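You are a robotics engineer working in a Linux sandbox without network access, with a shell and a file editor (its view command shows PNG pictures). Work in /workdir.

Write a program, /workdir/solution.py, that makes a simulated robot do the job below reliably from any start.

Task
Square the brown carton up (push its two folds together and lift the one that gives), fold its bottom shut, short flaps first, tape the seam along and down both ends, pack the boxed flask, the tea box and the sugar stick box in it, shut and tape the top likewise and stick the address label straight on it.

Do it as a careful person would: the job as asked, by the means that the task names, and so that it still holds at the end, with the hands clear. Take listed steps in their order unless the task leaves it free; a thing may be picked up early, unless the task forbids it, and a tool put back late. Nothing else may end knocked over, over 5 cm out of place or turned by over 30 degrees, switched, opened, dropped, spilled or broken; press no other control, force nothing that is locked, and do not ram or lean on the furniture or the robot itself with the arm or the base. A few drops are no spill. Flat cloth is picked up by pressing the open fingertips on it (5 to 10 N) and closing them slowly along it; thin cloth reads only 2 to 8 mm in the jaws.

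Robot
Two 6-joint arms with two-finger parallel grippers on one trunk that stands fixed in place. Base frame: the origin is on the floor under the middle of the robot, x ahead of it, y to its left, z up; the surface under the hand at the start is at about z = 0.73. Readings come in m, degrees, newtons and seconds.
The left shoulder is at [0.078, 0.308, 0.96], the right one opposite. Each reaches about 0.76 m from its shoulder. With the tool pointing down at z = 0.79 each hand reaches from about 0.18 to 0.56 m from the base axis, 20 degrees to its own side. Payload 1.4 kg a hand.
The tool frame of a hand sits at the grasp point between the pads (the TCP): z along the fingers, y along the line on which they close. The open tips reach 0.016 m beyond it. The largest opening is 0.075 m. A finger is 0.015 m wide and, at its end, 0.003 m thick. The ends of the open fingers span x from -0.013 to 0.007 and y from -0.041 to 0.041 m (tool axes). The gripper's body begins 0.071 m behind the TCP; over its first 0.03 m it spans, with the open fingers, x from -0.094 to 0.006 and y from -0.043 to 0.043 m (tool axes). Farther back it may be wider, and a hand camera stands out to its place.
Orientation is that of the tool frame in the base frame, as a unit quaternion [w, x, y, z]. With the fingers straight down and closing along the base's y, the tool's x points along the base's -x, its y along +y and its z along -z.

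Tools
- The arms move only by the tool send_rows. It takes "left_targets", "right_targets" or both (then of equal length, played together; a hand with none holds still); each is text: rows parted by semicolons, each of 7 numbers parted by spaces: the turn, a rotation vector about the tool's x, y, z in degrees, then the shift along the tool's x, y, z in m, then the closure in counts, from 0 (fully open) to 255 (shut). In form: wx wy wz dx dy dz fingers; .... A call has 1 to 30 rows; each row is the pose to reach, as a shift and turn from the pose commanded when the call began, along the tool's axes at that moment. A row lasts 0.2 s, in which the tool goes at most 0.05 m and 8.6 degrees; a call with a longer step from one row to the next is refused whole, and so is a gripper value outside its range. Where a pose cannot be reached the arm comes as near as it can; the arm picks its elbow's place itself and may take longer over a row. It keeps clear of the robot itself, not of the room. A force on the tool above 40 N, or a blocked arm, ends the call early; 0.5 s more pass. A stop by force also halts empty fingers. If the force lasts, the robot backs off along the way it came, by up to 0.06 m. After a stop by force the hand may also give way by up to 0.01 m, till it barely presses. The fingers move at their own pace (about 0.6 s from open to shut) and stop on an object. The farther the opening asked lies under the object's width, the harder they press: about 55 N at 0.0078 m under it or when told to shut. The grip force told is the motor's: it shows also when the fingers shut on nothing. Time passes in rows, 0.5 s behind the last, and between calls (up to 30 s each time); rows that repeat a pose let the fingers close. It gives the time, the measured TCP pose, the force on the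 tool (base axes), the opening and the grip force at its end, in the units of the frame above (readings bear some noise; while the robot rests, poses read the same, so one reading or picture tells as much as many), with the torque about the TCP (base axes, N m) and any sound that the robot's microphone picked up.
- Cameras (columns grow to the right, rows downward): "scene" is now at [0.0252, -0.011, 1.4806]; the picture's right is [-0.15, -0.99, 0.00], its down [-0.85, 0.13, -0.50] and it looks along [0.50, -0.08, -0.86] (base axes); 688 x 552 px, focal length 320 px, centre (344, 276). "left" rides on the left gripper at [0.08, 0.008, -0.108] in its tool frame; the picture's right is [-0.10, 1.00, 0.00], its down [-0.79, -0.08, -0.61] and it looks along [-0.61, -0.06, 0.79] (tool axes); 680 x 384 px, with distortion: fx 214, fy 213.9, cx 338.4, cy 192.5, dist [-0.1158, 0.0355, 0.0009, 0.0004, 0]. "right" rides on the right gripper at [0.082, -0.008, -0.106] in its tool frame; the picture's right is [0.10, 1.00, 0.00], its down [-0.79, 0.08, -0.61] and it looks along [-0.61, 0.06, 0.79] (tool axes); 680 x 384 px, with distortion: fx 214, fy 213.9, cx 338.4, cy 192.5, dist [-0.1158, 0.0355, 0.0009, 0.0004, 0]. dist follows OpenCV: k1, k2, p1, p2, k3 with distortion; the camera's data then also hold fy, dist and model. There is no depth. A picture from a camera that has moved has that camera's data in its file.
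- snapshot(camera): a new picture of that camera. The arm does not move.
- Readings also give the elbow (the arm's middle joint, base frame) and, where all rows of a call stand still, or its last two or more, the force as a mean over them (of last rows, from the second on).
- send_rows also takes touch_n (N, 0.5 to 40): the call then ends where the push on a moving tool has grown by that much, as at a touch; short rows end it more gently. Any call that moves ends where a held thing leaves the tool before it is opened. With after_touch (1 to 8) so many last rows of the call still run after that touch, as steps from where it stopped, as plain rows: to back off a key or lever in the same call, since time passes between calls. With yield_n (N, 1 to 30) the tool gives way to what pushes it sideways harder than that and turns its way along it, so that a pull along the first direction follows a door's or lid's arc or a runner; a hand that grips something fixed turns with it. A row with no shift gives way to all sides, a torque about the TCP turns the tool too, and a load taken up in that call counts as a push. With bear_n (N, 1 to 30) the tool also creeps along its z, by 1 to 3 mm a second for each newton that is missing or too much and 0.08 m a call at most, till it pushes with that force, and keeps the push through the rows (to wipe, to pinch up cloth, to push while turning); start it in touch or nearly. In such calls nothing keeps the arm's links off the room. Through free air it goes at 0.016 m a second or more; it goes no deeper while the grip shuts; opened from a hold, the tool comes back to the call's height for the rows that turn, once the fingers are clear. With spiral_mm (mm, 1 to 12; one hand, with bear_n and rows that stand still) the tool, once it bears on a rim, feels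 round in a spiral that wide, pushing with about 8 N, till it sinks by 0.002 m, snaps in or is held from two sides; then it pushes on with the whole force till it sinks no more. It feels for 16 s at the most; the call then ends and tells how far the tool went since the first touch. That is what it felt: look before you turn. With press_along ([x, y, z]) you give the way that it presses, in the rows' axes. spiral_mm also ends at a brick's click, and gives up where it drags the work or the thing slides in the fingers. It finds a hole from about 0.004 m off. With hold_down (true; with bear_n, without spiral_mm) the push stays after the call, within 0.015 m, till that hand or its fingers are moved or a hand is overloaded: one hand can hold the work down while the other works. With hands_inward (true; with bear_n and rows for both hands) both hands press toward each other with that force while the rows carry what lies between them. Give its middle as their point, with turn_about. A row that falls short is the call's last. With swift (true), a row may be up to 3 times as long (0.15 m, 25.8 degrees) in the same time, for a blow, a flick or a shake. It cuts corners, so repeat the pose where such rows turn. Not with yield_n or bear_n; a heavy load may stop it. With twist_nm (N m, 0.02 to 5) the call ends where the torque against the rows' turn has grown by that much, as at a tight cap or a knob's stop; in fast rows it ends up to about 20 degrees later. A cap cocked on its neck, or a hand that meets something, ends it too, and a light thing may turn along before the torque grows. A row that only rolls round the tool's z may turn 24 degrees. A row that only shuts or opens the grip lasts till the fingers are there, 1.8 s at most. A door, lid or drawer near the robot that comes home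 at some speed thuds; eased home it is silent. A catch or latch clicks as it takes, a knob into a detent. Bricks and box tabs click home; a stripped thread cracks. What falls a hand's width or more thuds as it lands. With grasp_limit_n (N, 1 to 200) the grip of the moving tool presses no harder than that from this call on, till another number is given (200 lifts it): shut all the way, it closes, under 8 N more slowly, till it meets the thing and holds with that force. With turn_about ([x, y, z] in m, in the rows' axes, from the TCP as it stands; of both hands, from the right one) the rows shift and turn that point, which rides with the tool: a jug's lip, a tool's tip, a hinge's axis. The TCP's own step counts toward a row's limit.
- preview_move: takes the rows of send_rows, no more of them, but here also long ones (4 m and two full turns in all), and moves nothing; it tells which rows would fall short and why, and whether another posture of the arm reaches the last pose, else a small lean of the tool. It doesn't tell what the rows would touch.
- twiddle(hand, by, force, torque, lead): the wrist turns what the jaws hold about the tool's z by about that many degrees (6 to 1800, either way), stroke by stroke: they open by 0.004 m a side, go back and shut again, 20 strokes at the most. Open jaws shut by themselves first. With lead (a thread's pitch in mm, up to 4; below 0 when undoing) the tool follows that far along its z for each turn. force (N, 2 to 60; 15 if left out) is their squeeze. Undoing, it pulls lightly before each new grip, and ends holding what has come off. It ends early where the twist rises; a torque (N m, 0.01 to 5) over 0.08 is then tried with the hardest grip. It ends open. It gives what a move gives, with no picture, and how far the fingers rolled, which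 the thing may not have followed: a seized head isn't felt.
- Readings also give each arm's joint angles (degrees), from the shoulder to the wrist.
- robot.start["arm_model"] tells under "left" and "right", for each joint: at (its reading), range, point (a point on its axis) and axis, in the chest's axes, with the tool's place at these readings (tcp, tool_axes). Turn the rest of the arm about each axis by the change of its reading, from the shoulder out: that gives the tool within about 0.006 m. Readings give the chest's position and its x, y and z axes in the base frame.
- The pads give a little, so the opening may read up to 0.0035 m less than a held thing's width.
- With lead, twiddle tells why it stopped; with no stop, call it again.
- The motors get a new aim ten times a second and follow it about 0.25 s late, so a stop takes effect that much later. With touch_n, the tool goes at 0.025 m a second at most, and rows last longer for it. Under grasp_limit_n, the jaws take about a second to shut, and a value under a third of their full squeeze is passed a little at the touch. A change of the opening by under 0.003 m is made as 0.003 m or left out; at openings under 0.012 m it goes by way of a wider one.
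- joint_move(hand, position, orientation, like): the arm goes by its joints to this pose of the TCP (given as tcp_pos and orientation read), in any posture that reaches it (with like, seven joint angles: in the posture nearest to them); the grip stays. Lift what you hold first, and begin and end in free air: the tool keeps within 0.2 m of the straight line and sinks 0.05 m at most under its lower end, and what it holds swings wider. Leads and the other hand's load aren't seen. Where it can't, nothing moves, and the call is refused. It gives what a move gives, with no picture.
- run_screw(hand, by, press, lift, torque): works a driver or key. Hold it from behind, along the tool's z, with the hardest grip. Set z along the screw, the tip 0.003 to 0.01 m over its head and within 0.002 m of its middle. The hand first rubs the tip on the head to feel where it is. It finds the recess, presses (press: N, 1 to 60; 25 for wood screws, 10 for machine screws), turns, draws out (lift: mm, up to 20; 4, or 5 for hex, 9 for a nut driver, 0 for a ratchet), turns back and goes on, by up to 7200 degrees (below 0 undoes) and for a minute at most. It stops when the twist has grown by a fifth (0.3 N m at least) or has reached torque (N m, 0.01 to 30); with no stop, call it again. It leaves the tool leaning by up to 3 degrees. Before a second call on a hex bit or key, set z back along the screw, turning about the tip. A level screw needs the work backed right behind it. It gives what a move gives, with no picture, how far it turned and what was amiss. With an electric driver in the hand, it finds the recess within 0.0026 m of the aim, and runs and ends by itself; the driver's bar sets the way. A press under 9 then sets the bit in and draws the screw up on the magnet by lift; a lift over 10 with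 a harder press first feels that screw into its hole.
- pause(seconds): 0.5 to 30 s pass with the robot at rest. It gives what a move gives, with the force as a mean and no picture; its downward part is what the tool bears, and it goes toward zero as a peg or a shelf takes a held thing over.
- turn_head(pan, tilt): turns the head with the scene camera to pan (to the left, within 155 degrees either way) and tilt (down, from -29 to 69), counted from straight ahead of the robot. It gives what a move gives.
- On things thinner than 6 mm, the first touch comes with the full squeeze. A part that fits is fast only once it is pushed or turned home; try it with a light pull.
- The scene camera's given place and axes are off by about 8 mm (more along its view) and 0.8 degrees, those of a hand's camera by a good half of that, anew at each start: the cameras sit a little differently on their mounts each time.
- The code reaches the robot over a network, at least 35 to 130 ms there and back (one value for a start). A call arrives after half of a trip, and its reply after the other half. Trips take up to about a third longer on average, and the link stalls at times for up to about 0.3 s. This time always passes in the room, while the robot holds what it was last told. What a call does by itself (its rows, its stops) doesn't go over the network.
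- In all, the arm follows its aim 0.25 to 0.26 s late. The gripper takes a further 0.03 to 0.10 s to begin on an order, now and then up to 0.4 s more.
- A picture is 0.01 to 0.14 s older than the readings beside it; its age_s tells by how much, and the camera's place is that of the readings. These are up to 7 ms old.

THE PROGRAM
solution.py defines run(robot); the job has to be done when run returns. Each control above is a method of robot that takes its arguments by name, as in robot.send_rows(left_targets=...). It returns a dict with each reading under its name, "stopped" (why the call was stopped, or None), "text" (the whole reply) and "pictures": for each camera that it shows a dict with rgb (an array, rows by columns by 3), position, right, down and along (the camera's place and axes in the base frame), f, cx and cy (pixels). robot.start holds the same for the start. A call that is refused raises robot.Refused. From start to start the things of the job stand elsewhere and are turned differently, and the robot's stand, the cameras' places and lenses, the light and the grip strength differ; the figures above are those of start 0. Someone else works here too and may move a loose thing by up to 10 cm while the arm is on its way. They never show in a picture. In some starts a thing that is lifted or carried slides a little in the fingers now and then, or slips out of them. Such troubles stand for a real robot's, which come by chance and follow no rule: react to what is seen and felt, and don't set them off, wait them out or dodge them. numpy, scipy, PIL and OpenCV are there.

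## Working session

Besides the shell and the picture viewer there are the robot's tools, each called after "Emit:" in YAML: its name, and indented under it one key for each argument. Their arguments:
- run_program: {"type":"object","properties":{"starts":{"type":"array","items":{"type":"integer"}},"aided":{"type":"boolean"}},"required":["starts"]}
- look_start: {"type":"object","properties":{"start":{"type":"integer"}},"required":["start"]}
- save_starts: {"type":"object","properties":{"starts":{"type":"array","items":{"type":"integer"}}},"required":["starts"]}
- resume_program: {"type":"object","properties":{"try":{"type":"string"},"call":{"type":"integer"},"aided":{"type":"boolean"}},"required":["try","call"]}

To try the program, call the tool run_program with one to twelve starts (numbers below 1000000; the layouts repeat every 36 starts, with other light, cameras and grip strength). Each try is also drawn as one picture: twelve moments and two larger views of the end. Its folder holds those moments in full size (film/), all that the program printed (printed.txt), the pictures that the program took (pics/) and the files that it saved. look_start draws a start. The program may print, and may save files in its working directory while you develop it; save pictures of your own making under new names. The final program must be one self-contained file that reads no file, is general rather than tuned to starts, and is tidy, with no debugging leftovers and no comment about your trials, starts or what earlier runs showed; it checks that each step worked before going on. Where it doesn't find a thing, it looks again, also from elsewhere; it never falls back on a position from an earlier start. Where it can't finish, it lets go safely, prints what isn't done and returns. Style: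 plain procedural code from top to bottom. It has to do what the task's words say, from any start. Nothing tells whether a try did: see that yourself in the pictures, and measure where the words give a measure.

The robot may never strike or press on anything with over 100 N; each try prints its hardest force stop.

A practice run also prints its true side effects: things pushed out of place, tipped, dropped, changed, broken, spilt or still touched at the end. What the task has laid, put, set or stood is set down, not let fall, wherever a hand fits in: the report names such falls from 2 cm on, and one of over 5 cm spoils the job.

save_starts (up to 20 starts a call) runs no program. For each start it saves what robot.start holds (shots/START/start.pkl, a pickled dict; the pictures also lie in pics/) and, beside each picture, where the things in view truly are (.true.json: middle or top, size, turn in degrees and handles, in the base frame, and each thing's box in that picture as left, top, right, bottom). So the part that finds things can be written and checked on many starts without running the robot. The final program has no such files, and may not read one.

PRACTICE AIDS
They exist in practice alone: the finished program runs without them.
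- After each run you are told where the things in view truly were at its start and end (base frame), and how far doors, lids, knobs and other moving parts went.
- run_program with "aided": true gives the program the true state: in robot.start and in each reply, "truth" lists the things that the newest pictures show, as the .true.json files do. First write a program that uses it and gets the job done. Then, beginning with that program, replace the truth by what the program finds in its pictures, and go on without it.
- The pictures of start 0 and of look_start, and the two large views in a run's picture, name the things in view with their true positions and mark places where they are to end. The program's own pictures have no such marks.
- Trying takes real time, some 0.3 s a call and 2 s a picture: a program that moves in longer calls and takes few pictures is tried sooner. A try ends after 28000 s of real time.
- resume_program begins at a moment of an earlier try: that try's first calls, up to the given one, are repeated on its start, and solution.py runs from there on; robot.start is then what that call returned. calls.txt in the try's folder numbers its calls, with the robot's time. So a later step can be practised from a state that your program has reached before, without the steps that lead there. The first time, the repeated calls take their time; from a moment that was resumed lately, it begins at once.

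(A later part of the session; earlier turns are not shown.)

```bash
cd /workdir && cat src/1_arm.py
```

```text
"""Sets up a flat carton, tapes its bottom, packs three boxes, tapes its top and labels it.

Lengths are in metres, angles in degrees, forces in newtons, all in the robot's base frame unless said otherwise.
"""
import re
from contextlib import suppress
from itertools import product

import cv2
import numpy as np
from scipy.ndimage import map_coordinates
from scipy.spatial.transform import Rotation

X, Y, Z = np.eye(3)
TABLE = 0.73
HANDS = ("left", "right")
SIDE = {"left": 1.0, "right": -1.0}
CHANCE = np.random.default_rng(0)

STATE = {}   # the robot, its last reply and what has been learnt about the cameras and the table
ARMS = {}    # for each hand: its calibration, the way it was last sent to and what it holds
THINGS = {}  # for each thing on the table: the middle of its footprint, its yaw and its size
PLAN = {}    # for each stage of the job: the place on the table at which the arms can do it
DONE = set()


class Trouble(Exception):
    """A step did not work."""


def check(worked, complaint):
    if not worked:
        raise Trouble(complaint)


# ---------------------------------------------------------------- geometry

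def cos(degrees):
    return np.cos(np.radians(degrees))


def sin(degrees):
    return np.sin(np.radians(degrees))


def heading(degrees):
    return np.array([cos(degrees), sin(degrees), 0.0])


def wrap(degrees, period=360):
    return (degrees + period / 2) % period - period / 2


def turn(axis, degrees):
    x, y, z = axis
    cross = np.array([[0, -z, y], [z, 0, -x], [-y, x, 0]])
    angle = np.radians(degrees)[..., None, None]
    return np.eye(3) + np.sin(angle) * cross + (1 - np.cos(angle)) * (cross @ cross)


def rotvec(axes):
    return Rotation.from_matrix(axes).as_rotvec(degrees=True)


def tool(yaw, pitch, roll=0.0):
    """Axes of a tool that points along `yaw`, `pitch` below the level, with its camera underneath."""
    return turn(Z, yaw) @ turn(Y, pitch - 90) @ np.diag([-1.0, 1, -1]) @ turn(Z, roll)


def on_table(x, y):
    return np.array([x, y, TABLE])


def block(centre, size):
    return np.array([[x, y, z] for x in (-0.5, 0.5) for y in (-0.5, 0.5) for z in (-0.5, 0.5)]) * size + centre


def posed(parts, x, y, yaw):
    axes = turn(Z, yaw)
    return [on_table(x, y) + part @ axes.T for part in parts]


def blend(one, other, part):
    """The place, a middle and a yaw, part of the way from one to another."""
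    return one[0] + (other[0] - one[0]) * part, one[1] + (other[1] - one[1]) * part


def apart(one, other):
    """How far two places differ, with a degree counted as two millimetres."""
    return np.hypot(np.linalg.norm((one[0] - other[0])[:2]), 0.002 * wrap(one[1] - other[1], 180))


def gap(one, other):
    """The gap between the footprints of two things; negative where they overlap."""
    sides = [turn(Z, yaw)[:2, :2] for _, yaw, _ in (one, other)]
    normals = np.hstack(sides).T
    extent = sum(np.abs(normals @ axes) @ np.asarray(thing[2][:2]) / 2 for axes, thing in zip(sides, (one, other)))
    return (np.abs(normals @ (one[0] - other[0])[:2]) - extent).max()


# ---------------------------------------------------------------- the arms

LIMITS = np.array([[-148, 173], [-88, 118], [2, 175], [-88, 88], [2, 178], [-118, 118]], float)
SAFE_LIMITS = LIMITS + [[0, 0], [0, 0], [18, 0], [0, 0], [0, 0], [0, 0]]
STIFFNESS = np.array([80.0, 80, 80, 10, 10, 10])
FELL_SHORT = " hand out of reach, approached as far as the arm can"
TIP = np.array([0, 0, 0.016])
WIDE = 0.075
HAND_BALLS = np.array([[-0.003, 0, 0.006, 0.011], [-0.01, 0, -0.018, 0.02], [-0.02, 0, -0.042, 0.03], [-0.058, 0, -0.052, 0.028],
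                       [-0.015, 0.025, -0.08, 0.026], [-0.015, -0.025, -0.08, 0.026], [-0.072, 0.025, -0.08, 0.026],
                       [-0.072, -0.025, -0.08, 0.026], [-0.044, 0, -0.12, 0.038], [-0.044, 0, -0.165, 0.04],
                       [0.08, 0, -0.108, 0.022], [0.035, 0, -0.11, 0.015]])
TRUNK = [(on_table(0.04, 0), 0, (0.256, 0.86, 0.14)), (on_table(0, 0), 0, (0.14, 0.14, 0.8)),
         (on_table(0.06, 0.3), 0, (0.1, 0.1, 0.28)), (on_table(0.06, -0.3), 0, (0.1, 0.1, 0.28))]


def root(hand):
    return np.array([0.06, 0.3 * SIDE[hand], 0.96]) + ARMS[hand]["shift"]


def forward(hand, q):
    """Shoulder, elbow, wrist, wrist centre and TCP at these joint angles, and the tool's axes."""
    s, q = -SIDE[hand], np.transpose(q)
    r1 = turn(Z, s * q[0])
    r2 = r1 @ turn(Y, q[1])
    r3 = r2 @ turn(Y, q[2] - 90)
    r4 = r3 @ turn(Y, q[3] - 90)
    r6 = r4 @ turn(X, -s * (q[4] - 90)) @ turn(Z, -s * q[5])
    links = [r1 @ [0.02, 0, 0], r2 @ [0, 0, 0.264], r3 @ [0.245, 0, 0.06], r4 @ [0, 0, -0.074], r6 @ [-0.044, 0, -0.1663]]
    return root(hand) + np.cumsum(links, axis=0), r6 @ np.diag([-1.0, 1, -1])


def inverse(hand, p, R):
    """Joint angles for this pose, and how many degrees (or millimetres of stretch) are left to the arm's limits."""
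    s = -SIDE[hand]
    wrist = p - R @ [0.044, 0, 0.1663] - root(hand)
    yaw = np.degrees(np.arctan2(wrist[1], wrist[0]))
    local = turn(Z, -yaw) @ R @ np.diag([-1.0, 1, -1])
    pitch = wrap(np.degrees(np.arctan2(local[2, 2], -local[0, 2])) - 90) + 90
    side = np.degrees(np.arcsin(np.clip(-local[1, 2], -1, 1)))
    a = np.hypot(wrist[0], wrist[1]) - 0.02 - 0.074 * cos(pitch)
    b = wrist[2] + 0.074 * sin(pitch)
    upper, lower = 0.264, np.hypot(0.245, 0.06)
    d = min(np.hypot(a, b), 0.997 * (upper + lower))
    q2 = 90 - np.degrees(np.arctan2(b, a) + np.arccos(np.clip((upper ** 2 + d ** 2 - lower ** 2) / (2 * upper * d), -1, 1)))
    q3 = np.degrees(np.arccos(np.clip((d ** 2 - upper ** 2 - lower ** 2) / (2 * upper * lower), -1, 1)) + np.arctan2(0.06, 0.245))
    roll = (turn(Y, pitch - 90) @ turn(X, side)).T @ local
    q = np.array([s * yaw, q2, q3, pitch - q2 - q3 + 90, 90 - s * side, -s * np.degrees(np.arctan2(roll[1, 0], roll[0, 0]))])
    return q, min(spare(hand, q), (upper + lower - np.hypot(a, b)) * 1000)


def spare(hand, q):
    read = q - ARMS[hand]["offset"]
    return min((read - LIMITS[:, 0]).min(), (LIMITS[:, 1] - read).min())


def wind_up(hand, q, wrench):
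    """How far the soft joints give while the hand exerts this force and torque. An arm that gives much more counts as blocked."""
    if not wrench.any():
        return np.zeros(6)
    points, R = forward(hand, q)
    s = -SIDE[hand]
    across = turn(Z, s * q[0]) @ Y
    ahead = turn(Z, s * q[0]) @ turn(Y, q[1] + q[2] + q[3] - 180) @ X
    axes = np.array([s * Z, across, across, across, -s * ahead, s * R[:, 2]])
    levers = points[4] - np.vstack([root(hand), points[[0, 1, 2, 3, 3]]])
    give = np.degrees((np.cross(axes, levers) @ wrench[:3] + axes @ wrench[3:]) / STIFFNESS)
    return give * 17 / max(np.linalg.norm(give @ axes), 17)


def way(p, R, width=None, push=(0, 0, 0), at=None, twist=(0, 0, 0)):
    """A true pose of the TCP, the opening, and what the hand exerts there: `push` at the point `at`, and `twist`."""
    p, push = np.array(p, float), np.array(push, float)
    return p, R, width, np.r_[push, twist + np.cross(np.zeros(3) if at is None else at - p, push)]


def read_pose(hand):
    w, x, y, z = STATE["last"][hand + "_orientation"]
    return np.array(STATE["last"][hand + "_tcp_pos"]), Rotation.from_quat([x, y, z, w]).as_matrix()


def joints(hand):
    p, R = read_pose(hand)
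    return inverse(hand, p + ARMS[hand]["shift"], R)[0] + ARMS[hand]["offset"]


def pose(hand):
    points, R = forward(hand, joints(hand))
    return points[4], R


def point_of(hand, spot):
    p, R = pose(hand)
    return p + R @ spot


def lag(hand):
    """How far the TCP is from where it was sent."""
    return pose(hand)[0] - ARMS[hand]["way"][0]


def skew(hand):
    """By how much the tool is turned from where it was sent."""
    return np.linalg.norm(rotvec(pose(hand)[1] @ ARMS[hand]["way"][1].T))


def opening(hand):
    return STATE["last"][hand + "_opening"]


def command(hand, p, R, wrench):
    """The pose to send so that the soft arm truly stands at (p, R) while it exerts the wrench."""
    q, margin = inverse(hand, p, R)
    check(margin > -25, "the %s arm doesn't reach" % hand)
    points, axes = forward(hand, np.clip(q - ARMS[hand]["offset"] + ARMS[hand]["trim"] + wind_up(hand, q, wrench), *SAFE_LIMITS.T))
    return points[4] - ARMS[hand]["shift"], axes


def trim(*hands):
    """From now on, aims further by what the joints lag behind."""
    for hand in hands:
        behind = inverse(hand, *ARMS[hand]["way"][:2])[0] - joints(hand)
        ARMS[hand]["trim"] = np.clip(ARMS[hand]["trim"] + behind, -3, 3)


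def untrim(*hands):
    for hand in hands:
        ARMS[hand]["trim"] = np.zeros(6)


def rows_for(paths, speed, spin):
    """Rows that take the hands along their paths: the number of the way that each leads to, and each hand's aim."""
    rows, aims = [], {hand: ARMS[hand]["aim"] for hand in paths}
    for k, ways in enumerate(zip(*paths.values())):
        legs = {}
        for hand, (p, R, _, wrench) in zip(paths, ways):
            (p0, R0), (p1, R1) = aims[hand], command(hand, p, R, wrench)
            legs[hand], aims[hand] = (p0, R0, p1 - p0, rotvec(R0.T @ R1)), (p1, R1)
        seconds = max(max(np.linalg.norm(shift) / speed, np.linalg.norm(swing) / spin) for _, _, shift, swing in legs.values())
        count = max(1, int(np.ceil(seconds / 0.2 - 1e-6)))
        for part in np.arange(1, count + 1) / count:
            rows.append((k, {hand: (p0 + shift * part, R0 @ Rotation.from_rotvec(swing * part, degrees=True).as_matrix())
                             for hand, (p0, R0, shift, swing) in legs.items()}))
    return rows


def follow(paths, speed=0.2, spin=40.0, **options):
    """Plays equally long lists of ways for the given hands, together. A way that falls short is left for the next one."""
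    paths = {hand: [(p, R, ARMS[hand]["way"][2] if width is None else width, wrench) for p, R, width, wrench in path] for hand, path in paths.items()}
    rows = rows_for(paths, speed, spin)
    while rows:
        count = int(np.ceil(len(rows) / np.ceil(len(rows) / 30)))
        chunk, rows, texts = rows[:count], rows[count:], {}
        for hand, path in paths.items():
            p0, R0 = ARMS[hand]["aim"]
            texts[hand + "_targets"] = "; ".join("%.3f %.3f %.3f %.5f %.5f %.5f %d" % (
                *rotvec(R0.T @ aims[hand][1]), *(R0.T @ (aims[hand][0] - p0)), round(255 * (1 - path[k][2] / WIDE))) for k, aims in chunk)
        STATE["last"] = STATE["robot"].send_rows(**texts, **options)
        short = {hand: re.match(r"row (\d+)", STATE["last"].get(hand + FELL_SHORT, "")) for hand in paths}
        k, aims = chunk[min([int(found[1]) for found in short.values() if found] + [count]) - 1]
        for hand, path in paths.items():
            ARMS[hand].update(way=path[k], aim=aims[hand])
        if STATE["last"]["stopped"] or any(gone_limp(hand) for hand in HANDS):
            resume_after_stop(paths)
            raise Trouble(STATE["last"]["stopped"] or "an arm has gone limp")
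        if any(short.values()):
            for hand in paths:
                if short[hand]:
                    ARMS[hand].update(aim=command(hand, *pose(hand), paths[hand][k][3]), adrift=True)
                paths[hand] = paths[hand][k + 1:]
            rows = rows_for(paths, speed, spin)


def settle(hand):
    """After a stop or a short row the hand's aim is known only roughly. A joint move, in free air, sets it anew."""
    p, R = ARMS[hand]["aim"]
    if ARMS[hand]["adrift"]:
        with suppress(STATE["robot"].Refused):
            STATE["last"] = STATE["robot"].joint_move(hand=hand, position=p.tolist(), like=list(STATE["last"][hand + "_joint angles"]),
                                                      orientation=np.roll(Rotation.from_matrix(R).as_quat(), 1).tolist())
            ARMS[hand]["adrift"] = False


def gone_limp(hand):
    """Whether an empty hand stands far from its aim and yet presses on nothing."""
    given = np.linalg.norm(rotvec(read_pose(hand)[1] @ ARMS[hand]["aim"][1].T))
    force, torque = (np.linalg.norm(STATE["last"][hand + reading]) for reading in ("_wrist_force", "_moment"))
    return given > 12 and force < 4 and torque < 0.3 and not ARMS[hand]["held"] and ARMS[hand]["way"][3].any()


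def resume_after_stop(moving):
    """A stop leaves both hands limp where they stand."""
    for hand in HANDS:
        ARMS[hand].update(aim=read_pose(hand), adrift=True)
        if "(%s hand): the held thing left" % hand in str(STATE["last"]["stopped"]):
            ARMS[hand]["held"] = []
        if hand in moving:
            ARMS[hand]["way"] = way(*pose(hand), ARMS[hand]["way"][2])
            untrim(hand)


def move(hand, *path, **options):
    follow({hand: path}, **options)


def both(*makers, **options):
    follow({hand: [make(hand) for make in makers] for hand in HANDS}, **options)


def body(hand, q, width, held):
    """Middles and radii of balls that cover the forearm, the hand and what it holds."""
    (_, elbow, wrist, centre, tcp), R = forward(hand, q)
    ahead = np.cross(centre - wrist, turn(Z, -SIDE[hand] * np.transpose(q)[0]) @ Y)
    spread = np.array([0, width / 2, 0, 0])
    balls = np.vstack([HAND_BALLS[:3] + spread, HAND_BALLS[:3] - spread, HAND_BALLS[3:], *held])
    arm = [np.linspace(elbow, wrist, 6, axis=-2), np.linspace(centre, centre + 0.6 * ahead, 2, axis=-2)]
    middles = np.concatenate(arm + [tcp[..., None, :] + balls[:, :3] @ np.swapaxes(R, -1, -2)], axis=-2)
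    return middles, np.r_[np.full(8, 0.042), balls[:, 3]]


def present_body(hand):
    return body(hand, joints(hand), opening(hand), ARMS[hand]["held"])


def room(middles, radii, things):
    """How far balls keep from the trunk and from the things. A fourth figure in a size tells how far the front leans back."""
    gaps = []
    for centre, yaw, size in TRUNK + list(things):
        local = (middles - centre) @ turn(Z, yaw)
        d = np.abs(local) - np.multiply(size[:3], (0.5, 0.5, 1))
        gaps.append(np.linalg.norm(np.maximum(d, 0), axis=-1) + np.minimum(d.max(-1), 0))
        if len(size) > 3:
            gaps[-1] = np.maximum(gaps[-1], (local + size[0] / 2 * X) @ (sin(size[3]) * Z - cos(size[3]) * X))
    return (np.min(gaps, axis=0) - radii).min(-1)


def obstacles(*but):
    return [thing for name, thing in THINGS.items() if name not in but]


def route(hand, start, end):
    """Joint angles to pass so that the arm keeps clear of the table, the things and the other arm, with its wrist ahead of its shoulder."""
    others, sizes = present_body("left" if hand == "right" else "right")
    things, ends = obstacles(), np.array([start, end])

    def clearance(q):
        middles, radii = body(hand, q, ARMS[hand]["way"][2], ARMS[hand]["held"])
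        between = (np.linalg.norm(middles[..., None, :] - others, axis=-1) - sizes).min(-1) - 0.01
        ahead = ((middles[..., 6, :] - root(hand)) * (turn(Z, -SIDE[hand] * q[:, 0]) @ X)).sum(-1) - 0.06
        return np.min([room(middles, radii, things), (np.minimum(between, middles[..., 2] - TABLE) - radii).min(-1), ahead], axis=0)

    tight = clearance(ends)

    def free(a, b, margin=0.03):
        q = np.linspace(a, b, int(np.abs(b - a).max() / 2.5) + 2)
        need = np.minimum((tight + 0.001 * np.abs(q[:, None] - ends).max(-1)).min(-1), margin) - 0.003
        return (clearance(q) >= need).all()

    def scattered(q, by):
        return np.clip(q + CHANCE.normal(size=6) * by, LIMITS[:, 0] + [8, 8, 25, 8, 8, 8], LIMITS[:, 1] - 8)

    def length(a, b, c):
        middles = body(hand, np.vstack([np.linspace(a, b, 5), np.linspace(b, c, 5)]), 0, ARMS[hand]["held"])[0]
        return np.linalg.norm(np.diff(middles, axis=0), axis=-1).sum()

    def drawn_tight(path):
        for i in CHANCE.permutation(list(range(1, len(path) - 1)) * 150):
            a, b, c = path[i - 1:i + 2]
            q = scattered(b + ((a + c) / 2 - b) * CHANCE.uniform(0, 0.4), CHANCE.uniform(0, 8))
            if length(a, q, c) < length(a, b, c) and free(a, q, 0.04) and free(q, c, 0.04):
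                path[i] = q
        return path[1:]

    trees = [[[start]], [[end]]]
    for k in range(2000):
        ours, theirs = trees[k % 2], trees[1 - k % 2]
        target = scattered(ends[k % 2], CHANCE.uniform(10, 50))
        path = min(ours, key=lambda branch: np.linalg.norm(branch[-1] - target))
        if k > 0:
            step = path[-1] + (target - path[-1]) * min(1, 30 / np.linalg.norm(target - path[-1]))
            if not free(path[-1], step):
                continue
            path = path + [step]
            ours.append(path)
        other = min(theirs, key=lambda branch: np.linalg.norm(branch[-1] - path[-1]))
        if free(path[-1], other[-1]):
            path = other + path[::-1] if k % 2 else path + other[::-1]
            short = [start]
            while len(path) > 1:
                path = path[next(i for i in range(len(path) - 1, 0, -1) if i == 1 or free(path[0], path[i])):]
                short.append(path[0])
            return drawn_tight(short)
    raise Trouble("the %s arm finds no free way" % hand)


def travel(hand, goal):
    """Takes a hand through free air to a way."""
    p, R, width, wrench = ARMS[hand]["way"]
    if goal[2] is not None:
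        width = goal[2]
        ARMS[hand]["way"] = p, R, width, wrench
    q = [inverse(hand, p, R)[0]]
    for via in route(hand, q[0], inverse(hand, *goal[:2])[0]):
        q += list(np.linspace(q[-1], via, int(np.abs(via - q[-1]).max() * 2) + 2)[1:])
    points, axes = forward(hand, np.array(q))
    steps = np.maximum(np.linalg.norm(np.diff(points[4], axis=0), axis=1) / 0.036,
                       np.linalg.norm(rotvec(np.swapaxes(axes[:-1], 1, 2) @ axes[1:]), axis=1) / 7.2)
    rows = np.flatnonzero(np.diff(np.floor(np.cumsum(steps)))) + 1
    untrim(hand)
    settle(hand)
    move(hand, *[(points[4][i], axes[i], width, wrench) for i in rows], goal, speed=0.23, spin=42)
    if np.linalg.norm(lag(hand)) > 0.04:
        ARMS[hand].update(way=way(*pose(hand), width), aim=read_pose(hand), adrift=True)
        raise Trouble("the %s hand doesn't get there" % hand)
    settle(hand)


def resting(hand):
    """A way aside, out of the scene camera's view of the table."""
    return way([0.2, 0.56 * SIDE[hand], 1.02], tool(45 * SIDE[hand], 70), WIDE)


def at_rest(hand):
    return np.linalg.norm(pose(hand)[0] - resting(hand)[0]) < 0.03


def rest(*hands):
    for hand in hands:
        if not at_rest(hand):
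            check(not ARMS[hand]["held"], "the %s hand isn't free" % hand)
            travel(hand, resting(hand))


def arms_apart(left, right):
    """How far the arms keep from each other in the postures that they are sent to for these ways."""
    bodies = []
    for hand, (p, R, width, wrench) in zip(HANDS, (left, right)):
        q = inverse(hand, p, R)[0]
        bodies.append(body(hand, q + wind_up(hand, q, wrench), width, ()))
    (middles, radii), (others, sizes) = bodies
    return (np.linalg.norm(middles[:, None] - others, axis=-1) - radii[:, None] - sizes).min()


def ease(hand, ways, things, held=()):
    """How well ways suit the arm's reach and the room between the things: 1 is ample, below 0 they don't fit."""
    worst = 1.0
    for p, R, width, wrench in ways:
        q, margin = inverse(hand, p, R)
        if margin < -10:
            return margin / 10
        middles, radii = body(hand, q, width, held)
        camera = (p + R @ HAND_BALLS[10, :3])[2] - HAND_BALLS[10, 3] - TABLE
        worst = min(worst, margin / 10, spare(hand, q + wind_up(hand, q, wrench)) / 10, min(room(middles, radii, things), camera) / 0.02)
    return worst
```

```bash
cd /workdir && cat src/4_erect.py src/9_run.py
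```

```text
# ---------------------------------------------------------------- squaring and turning the carton

# The flat carton gives only to a push right at the level of its creases. Each hand gets an edge of a fingertip to that
# level by standing its other finger on the table.
SPAN = 0.41
LEFT_EDGE = np.array([0, -0.003, 0.016])
RIGHT_EDGE = np.array([0, 0.0128, 0.016])
FOR_TURNING = {"left": (-0.035, 0.16, 0.008, -50), "right": (0, -0.08, 0.013, 0)}
FOR_SLIDING = {"right": (0, 0, 0.012, 0)}
SKID = {"lying": (0.018, -0.01, 0), "on end": (-0.014, 0, 0)}  # how far a carton slides, ahead and to the left, as it comes to stand


def at_left_fold(flat, out=0.0, rise=0.0, push=0.0, down=0.0):
    centre, yaw = flat[:2]
    v, R = heading(yaw + 90), tool(yaw - 68, 50, -90)
    edge = centre + (SPAN / 2 + out) * v + (0.0037 + rise) * Z
    return way(edge - R @ LEFT_EDGE, R, 0, -push * v - down * Z, edge)


def at_right_fold(flat, span, tilt, push=0.0, down=0.0, rise=0.0):
    """The finger's edge `span` from the left fold, on a line tilted up from the table, pushing toward that fold."""
    centre, yaw = flat[:2]
    v, R = heading(yaw + 90), tool(yaw + 68, 67, 90)
    edge = centre + (SPAN / 2 - span * cos(tilt)) * v + (0.01 + span * sin(tilt) + rise) * Z
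    return way(edge - R @ RIGHT_EDGE, R, 0.019, push * (cos(tilt) * v - sin(tilt) * Z) - down * Z, edge)


def opened_to(flat, angle):
    """The side of the right hand's shut fingers leads the lifted fold to where the walls stand at this angle."""
    centre, yaw = flat[:2]
    v, lean = heading(yaw + 90), np.interp(angle, (60, 105, 125), (5, 33, 40))
    across, up = 0.237 + 0.167 * cos(angle), 0.167 * sin(angle)
    slope = np.interp(angle, (90, 120), (np.degrees(np.arctan2(up, across)), 85))
    R = turn(Z, yaw) @ turn(X, -lean) @ turn(Y, -np.interp(lean, (20, 40), (8, 22))) @ tool(0, 90)
    point = centre + (SPAN / 2 - across) * v + (0.008 + up) * Z
    return way(point - R @ [0, 0.007, 0.006], R, 0, 3 * (cos(slope) * v - sin(slope) * Z), point)


def tube_of(flat):
    return flat[0] + 0.1 * heading(flat[1] + 90), flat[1]


def turning_ease(places, things):
    return min(ease(hand, [dragging(place, spot, rise) for place in places for rise in (0, 0.06)], things) for hand, spot in FOR_TURNING.items())


def squaring_zone(flat):
    return flat[0] + 0.055 * heading(flat[1] + 90), flat[1], (0.273, SPAN + 0.11, 0.18)


def squaring_ratings(things):
    """What a place for squaring is rated by: the room for the carton, for each hand, and for standing it up afterwards."""
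    def pushed(place):
        return place[0] + 0.018 * heading(place[1] + 90), place[1]

    def left(flat):
        return [at_left_fold(flat, 0, 0, 6, 5), at_left_fold(flat, 0.07, 0.06), at_left_fold(flat, 0.14, 0.18)]

    def right(flat):
        return [at_right_fold(flat, SPAN + 0.035, 0), at_right_fold(flat, SPAN, 20, 18), opened_to(flat, 105), opened_to(flat, 145)]

    return (lambda place: clear(squaring_zone(place), things, 0.08),
            lambda place: ease("left", left(pushed(place)), things), lambda place: ease("right", right(pushed(place)), things),
            lambda place: standing_ease("lying", tube_of(place), PLAN["shut bottom up"], things)[0])


def pop_open(flat):
    """Pushes the two folds together and lifts the right one till the walls part.
    Returns where the carton then lies, and how far out the left hand stands."""
    yaw, v = flat[1], heading(flat[1] + 90)
    flat, clear_of = (flat[0] + 0.018 * v, yaw), SPAN + 0.035
    travel("left", at_left_fold(flat, 0, 0.06))
    travel("right", at_right_fold(flat, clear_of, 0, rise=0.06))
    confirm_carton()
    follow({"left": [at_left_fold(flat, 0, 0.015)], "right": [at_right_fold(flat, clear_of, 0, rise=0.015)]}, speed=0.1, grasp_limit_n=200)
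    trim(*HANDS)
    follow({"left": [at_left_fold(flat), at_left_fold(flat, down=5)],
            "right": [at_right_fold(flat, clear_of, 0), at_right_fold(flat, clear_of, 0, down=2.5)]}, speed=0.04)
    rise = lag("right")[2]
    move("right", at_right_fold(flat, SPAN, 0, 1, 0.5, rise), at_right_fold(flat, SPAN, 0, 8, 1, rise), speed=0.04)
    fold = point_of("right", RIGHT_EDGE) + SPAN * v
    out = (point_of("left", LEFT_EDGE) - fold) @ v
    check(-0.015 < out < 0.025, "the fingers aren't at the folds")
    flat = (flat[0] + ((fold - flat[0]) @ v - SPAN / 2) * v, yaw)
    follow({"left": [at_left_fold(flat, out, 0, 3, 5)] * 4, "right": [at_right_fold(flat, SPAN, tilt, 9, -0.5) for tilt in (2, 8, 14, 20)]}, speed=0.1)
    for push in range(11, 28, 2):
        follow({"left": [at_left_fold(flat, out, 0, 0.4 * push, 4)] * 6, "right": [at_right_fold(flat, SPAN, 20, push, -0.5)] * 6}, speed=0.08)
        if np.linalg.norm(point_of("right", RIGHT_EDGE) - fold) < SPAN - 0.02:
            return flat, out
    follow({"left": [at_left_fold(flat, out, 0, 2, 4)] * 3, "right": [at_right_fold(flat, SPAN, tilt, 7) for tilt in (20, 10, 0)]}, speed=0.1)
    raise Trouble("the folds don't give")


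def over_fold(flat, out, first):
    """Leads the lifted fold on from the angle `first` to well past square, so that it springs back to about square."""
    angles = np.linspace(first, 102, 6)
    follow({"left": [at_left_fold(flat, out, 0, 2, 3)] * 6, "right": [opened_to(flat, angle) for angle in angles]}, speed=0.06)
    move("left", at_left_fold(flat, out + 0.003), at_left_fold(flat, 0.07, 0.06), at_left_fold(flat, 0.14, 0.18))
    THINGS.pop("flat", None)
    note_carton("lying", (flat[0] + 0.085 * heading(flat[1] + 90), flat[1]))
    move("right", *[opened_to(flat, angle) for angle in (*range(115, 146, 10), 145, *range(140, 80, -10))], speed=0.06)
    p, R = pose("right")
    move("right", way(p - 0.05 * heading(flat[1] + 90) + 0.05 * Z, R), speed=0.08)
    rest(*HANDS)
    recognise_carton()


def slide_flat(goal, spots):
    drag(THINGS["flat"], goal, spots, 5)
    THINGS["flat"] = (*goal, THINGS["flat"][2])
    rest(*HANDS)
    survey("flat")


def place_flat():
    """Slides the flat carton to where it is squared, if need be by way of a place where both hands reach it to turn it."""
    (centre, yaw), roomy = PLAN["square"], PLAN["turn"][0]
    for _ in range(7):
        flat, things = THINGS["flat"], obstacles("flat")
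        if abs(flat[1] - yaw) > 5:
            goals = [(spot, yaw) for spot in (centre, roomy) if turning_ease((flat, (spot, yaw)), things) > -0.1]
            slide_flat(*((goals[0], FOR_TURNING) if goals else ((roomy, flat[1]), FOR_SLIDING)))
        else:
            PLAN.pop("square at this yaw", None)
            goal = choose("square at this yaw", *centre[:2], flat[1], (0,), *squaring_ratings(things), span=0.03, step=0.01)
            now, then = (min(rating(place) for rating in squaring_ratings(things)) for place in (flat, goal))
            if now > min(then - 0.2, 0.5):
                return
            slide_flat(goal, FOR_SLIDING)


def square_carton():
    if STATE["form"] == "lying":
        (centre, yaw), angle = find_carton(), max(80 + STATE["shear"], 5)
        flat = (centre - 0.0815 * heading(yaw + 90), yaw)
        travel("left", at_left_fold(flat, 0.008, 0.04))
        travel("right", opened_to((flat[0] - 0.03 * heading(yaw + 90) + 0.03 * Z, yaw), angle))
        move("left", at_left_fold(flat, 0.008), at_left_fold(flat, 0.008, down=3), speed=0.05)
        move("right", opened_to((flat[0] - 0.03 * heading(yaw + 90), yaw), angle), speed=0.06)
        over_fold(flat, 0.003, angle)
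        return
    prepare("flat")
    place_flat()
    over_fold(*pop_open(THINGS["flat"]), 60)


def foot_of(form, start, goal, part):
    """A lying carton's far lower edge, when that has slid this part of the way to where the carton is to stand."""
    depth, _, high = LYING[form]
    foot = goal[0] - turn(Z, goal[1]) @ (SKID[form] + (high / 2 - 0.002) * X)
    return blend((on_table(*start[0][:2]) + depth / 2 * heading(start[1]), start[1]), (foot, goal[1]), part)


def trail(form, start, goal):
    """Footprints of the lower part of the carton while it is stood up."""
    stages = [(*foot_of(form, start, goal, part), behind, ahead) for part, behind, ahead in ((0.15, 0.11, 0.05), (0.45, 0.08, 0.07), (0.8, 0.05, 0.1))]
    return [(foot + (ahead - behind) / 2 * heading(yaw), yaw, (ahead + behind, LYING[form][1], 0.075)) for foot, yaw, behind, ahead in stages]


def standing_up(form, start, goal, swing, k, pitch, flap, part, rise=0.0, back=0.0, width=0.0):
    """The right hand on the upper near flap of a lying carton, which is tipped by `k` about its far lower edge while that
    edge slides `part` of the way. The hand is pitched by `pitch` and swung by `swing`, the flap raised by `flap`."""
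    (depth, _, high), (foot, yaw) = LYING[form], foot_of(form, start, goal, part)
    hinge = (depth - FLAP) * (sin(k) * Z - cos(k) * X) + (high - 0.004) * (cos(k) * Z + sin(k) * X)
    p = foot + rise * Z + turn(Z, yaw) @ (hinge + 0.07 * (sin(flap) * Z - cos(flap) * X) + back * (sin(pitch) * Z - cos(pitch) * X))
    return way(p, turn(Z, yaw) @ turn(Y, pitch) @ tool(swing, 0, -90), width, 0.5 * Z * (k > 0))


def standing_ease(form, start, goal, things, first=0):
    """How well the right hand can stand the carton up, and its best swing for that."""
    stages = ((0, 34, 0, 0, 0, 0.045, 0.05), (0, 34, 0, 0), (42, 42, 42, 0.4), (64, 64, 64, 1, 0.008), (78, 66, 66, 1), (90, 54, 88, 1, 0.02, 0.035, WIDE))[first:]
    return max((ease("right", [standing_up(form, start, goal, swing, *stage) for stage in stages], things) - abs(swing - 20) / 300, swing)
               for swing in (0, 10, 20, 35, 50, 62))


def stand_up(goal):
    """Pinches the upper near flap and stands the carton on its far end. `goal` has the yaw of the way it tips."""
    form, start = STATE["form"], find_carton()
    swing = standing_ease(form, start, goal, obstacles("carton"))[1]

    def at(*stage):
        return standing_up(form, start, goal, swing, *stage)

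    travel("right", at(0, 34, 0, 0, 0, 0.045, 0.05))
    confirm_carton()
    move("right", at(0, 34, 0, 0, 0, 0, 0.05), *[at(0, 34, 5, 0, 0, 0, 0.014)] * 3, at(22, 34, 27, 0, 0, 0, 0.014), speed=0.1, grasp_limit_n=15)
    move("right", at(22, 34, 30, 0))
    check(opening("right") > 0.0015, "the flap isn't in the jaws")
    move("right", at(34, 34, 34, 0.1, 0.004), at(42, 42, 42, 0.4, 0.012), at(55, 55, 55, 0.8, 0.012), at(64, 64, 64, 1, 0.008), speed=0.12, spin=30)
    move("right", at(66, 66, 66, 1, -0.002), at(78, 66, 66, 1, -0.002), speed=0.06, spin=25)
    note_carton(*(("bottom up", goal) if form == "lying" else ("upright", (goal[0], goal[1] + 90))))
    move("right", *[at(78, 66, 72, 1, 0, 0, 0.02)] * 2, at(84, 64, 84, 1, 0, 0, 0.03), at(90, 62, 92, 1, 0, 0, 0.04),
         at(90, 62, 86, 1, 0, 0, WIDE), at(90, 54, 88, 1, 0.02, 0.035, WIDE), speed=0.06)
    rest("right")
    recognise_carton()


def stand_bottom_up():
    prepare()
    stand_up(PLAN["shut bottom up"])


HIGH_HOLD = ((0, 0.045, 0.035), (0, 0, 0.035, 3))
LOW_HOLD = ((0, 0.028, 0.005), (0, 0, 0, 5))
TIPPING = ((10, 0, 0.005, 5), (25, 0, 0.005, 5), (45, 0, 0.005, 5), (60, 0, 0.025, 5), (90, 0, 0.062, 5))


def pivot(start, goal, k):
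    """The spot under the pinch at the near end of the bottom-up carton, and the way to its far end, toward which it is tipped by `k`."""
    first, last = on_table(*start[0][:2]) + 0.1 * heading(start[1] + 90), goal[0] + 0.04 * heading(goal[1])
    return first + (last - first) * min(k / 70, 1), np.interp(k, (25, 70), (start[1] - 90, goal[1]))


def swept(start, goal):
    """Footprints of the lower part of the carton on its way."""
    stages = [(*pivot(start, goal, k), ahead) for k, ahead in ((15, 0.204), (30, 0.176), (50, 0.14), (70, 0.13))]
    return [(near + (ahead - 0.03) / 2 * heading(yaw), yaw, (ahead + 0.03, 0.177, 0.08)) for near, yaw, ahead in stages]


def tumbling(hand, start, goal, k, out=0.0, rise=0.0, push=0.0):
    """A hand's outer finger on a long wall at that pinch."""
    side, (near, yaw) = SIDE[hand], pivot(start, goal, k)
    outward = side * heading(yaw + 90)
    R = turn(Z, yaw) @ turn(Y, np.interp(k, (0, 90), (22, 84) if side > 0 else (44, 76)) - 90) @ turn(X, -side * 42) @ tool(0, 90)
    tip = near + (0.2235 * sin(k) + 0.128 * cos(k) + rise) * Z + (0.0885 + out) * outward
    return way(tip - R @ [-0.003, side * WIDE / 2, 0.016], R, WIDE, -push * outward + 0.4 * Z * (k > 0), tip)


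def tumbling_ease(start, goal, stages, things):
    return min(ease(hand, [tumbling(hand, start, goal, *stage) for stage in stages], things) for hand in HANDS)


def lay_on_end():
    """Lifts the near end of the bottom-up carton between both hands till it hangs, and sets it down on its far end.
    Where the hands have no room for that, they first slide it by a higher hold."""
    prepare()
    start, roomy, goal = find_carton(), PLAN["lift"], PLAN["on end"]

    def at(*stage, place=None):
        return lambda hand: tumbling(hand, place or start, goal, *stage)

    for hand in HANDS:
        travel(hand, at(*HIGH_HOLD[0])(hand))
    confirm_carton()
    if apart(start, roomy) > 0.01:
        both(at(0, 0.015, 0.035), at(*HIGH_HOLD[1]), at(*HIGH_HOLD[1], place=blend(start, roomy, 0.5)),
             *[at(0, out, 0.035, push, place=roomy) for out, push in ((0, 3), (0, 0), (0.04, 0))], speed=0.05)
        note_carton("bottom up", roomy, SHUT)
        start = find_carton()
    both(at(*LOW_HOLD[0]), at(0, 0.015), speed=0.12, grasp_limit_n=200)
    trim(*HANDS)
    both(at(*LOW_HOLD[1]), speed=0.06)
    both(*[at(*stage) for stage in TIPPING], speed=0.08, spin=30)
    STATE["last"] = STATE["robot"].pause(seconds=1.5)
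    both(at(90, 0, -0.006, 5), speed=0.05)
    untrim(*HANDS)
    both(at(90), at(90, 0.02), at(90, 0.05, 0.03), speed=0.1)
    note_carton("on end", goal)
    rest(*HANDS)
    recognise_carton()


def stand_upright():
    prepare()
    stand_up((PLAN["pack"][0], PLAN["pack"][1] - 90))


# ---------------------------------------------------------------- the job

STEPS = [("find the things", get_bearings, lambda: "bearings" in DONE),
         ("square the carton", square_carton, lambda: STATE["form"] != "flat" and (STATE["form"] != "lying" or STATE["shear"] > -22)),
         ("stand it bottom up", stand_bottom_up, lambda: STATE["form"] not in ("flat", "lying")),
         ("shut and tape the bottom", lambda: shut_and_tape("bottom"), lambda: "bottom taped" in DONE),
         ("lay it on its end", lay_on_end, lambda: STATE["form"] in ("on end", "upright")),
         ("stand it upright", stand_upright, lambda: STATE["form"] == "upright"),
         ("pack the flask", lambda: pack("flask"), lambda: "flask" in DONE),
         ("pack the tea", lambda: pack("tea"), lambda: "tea" in DONE),
         ("pack the sugar", lambda: pack("sugar"), lambda: "sugar" in DONE),
         ("shut and tape the top", lambda: shut_and_tape("top"), lambda: "top taped" in DONE),
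         ("put the gun back", return_gun, lambda: "gun back" in DONE),
         ("stick the label on", stick_label, lambda: "label" in DONE)]
ATTEMPTS = 6


def begin(robot):
    for record in (STATE, THINGS, PLAN, DONE):
        record.clear()
    STATE.update({"robot": robot, "last": robot.start, "table colour": {}, "mount": {camera: np.zeros(6) for camera in ("scene", *HANDS)},
                  "form": "flat", "folds": OPEN, "bent": np.zeros(4), "sealed": False, "strips": 0})
    THINGS.update(unseen=(on_table(0.6, -0.2), 0, (0.8, 1.4, 0.08)), leaflet=(on_table(0.7, -0.2), 0, (0.2, 0.8, 0.27)))
    for hand in HANDS:
        ARMS[hand] = {"offset": np.zeros(6), "shift": np.zeros(3), "trim": np.zeros(6), "held": [], "aim": read_pose(hand), "adrift": False}
        ARMS[hand].update(way=way(*read_pose(hand), WIDE), home=joints(hand))


def stand_back():
    """Frees both hands and takes them aside."""
    for action in (let_go, rest, let_go, rest):
        for hand in HANDS:
            try:
                if not at_rest(hand):
                    action(hand)
            except (Trouble, STATE["robot"].Refused) as trouble:
                print("Drawing the %s hand back: %s." % (hand, trouble))


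def run(robot):
    begin(robot)
    attempts, upset = {name: 0 for name, _, _ in STEPS}, False
    while True:
        to_do = [(name, step) for name, step, done in STEPS if not done()]
        if not to_do:
            print("The carton is packed, taped and labelled.")
            return
        name, step = to_do[0]
        if attempts[name] == ATTEMPTS:
            print("Not done: %s." % ", ".join(name for name, _ in to_do))
            return
        try:
            if upset and "bearings" in DONE:
                recognise_carton()
            else:
                step()
                attempts[name] += 1
            upset = False
        except (Trouble, robot.Refused) as trouble:
            print("Trying to %s: %s." % (name, trouble))
            attempts[name] += 1
            upset = True
            stand_back()
```

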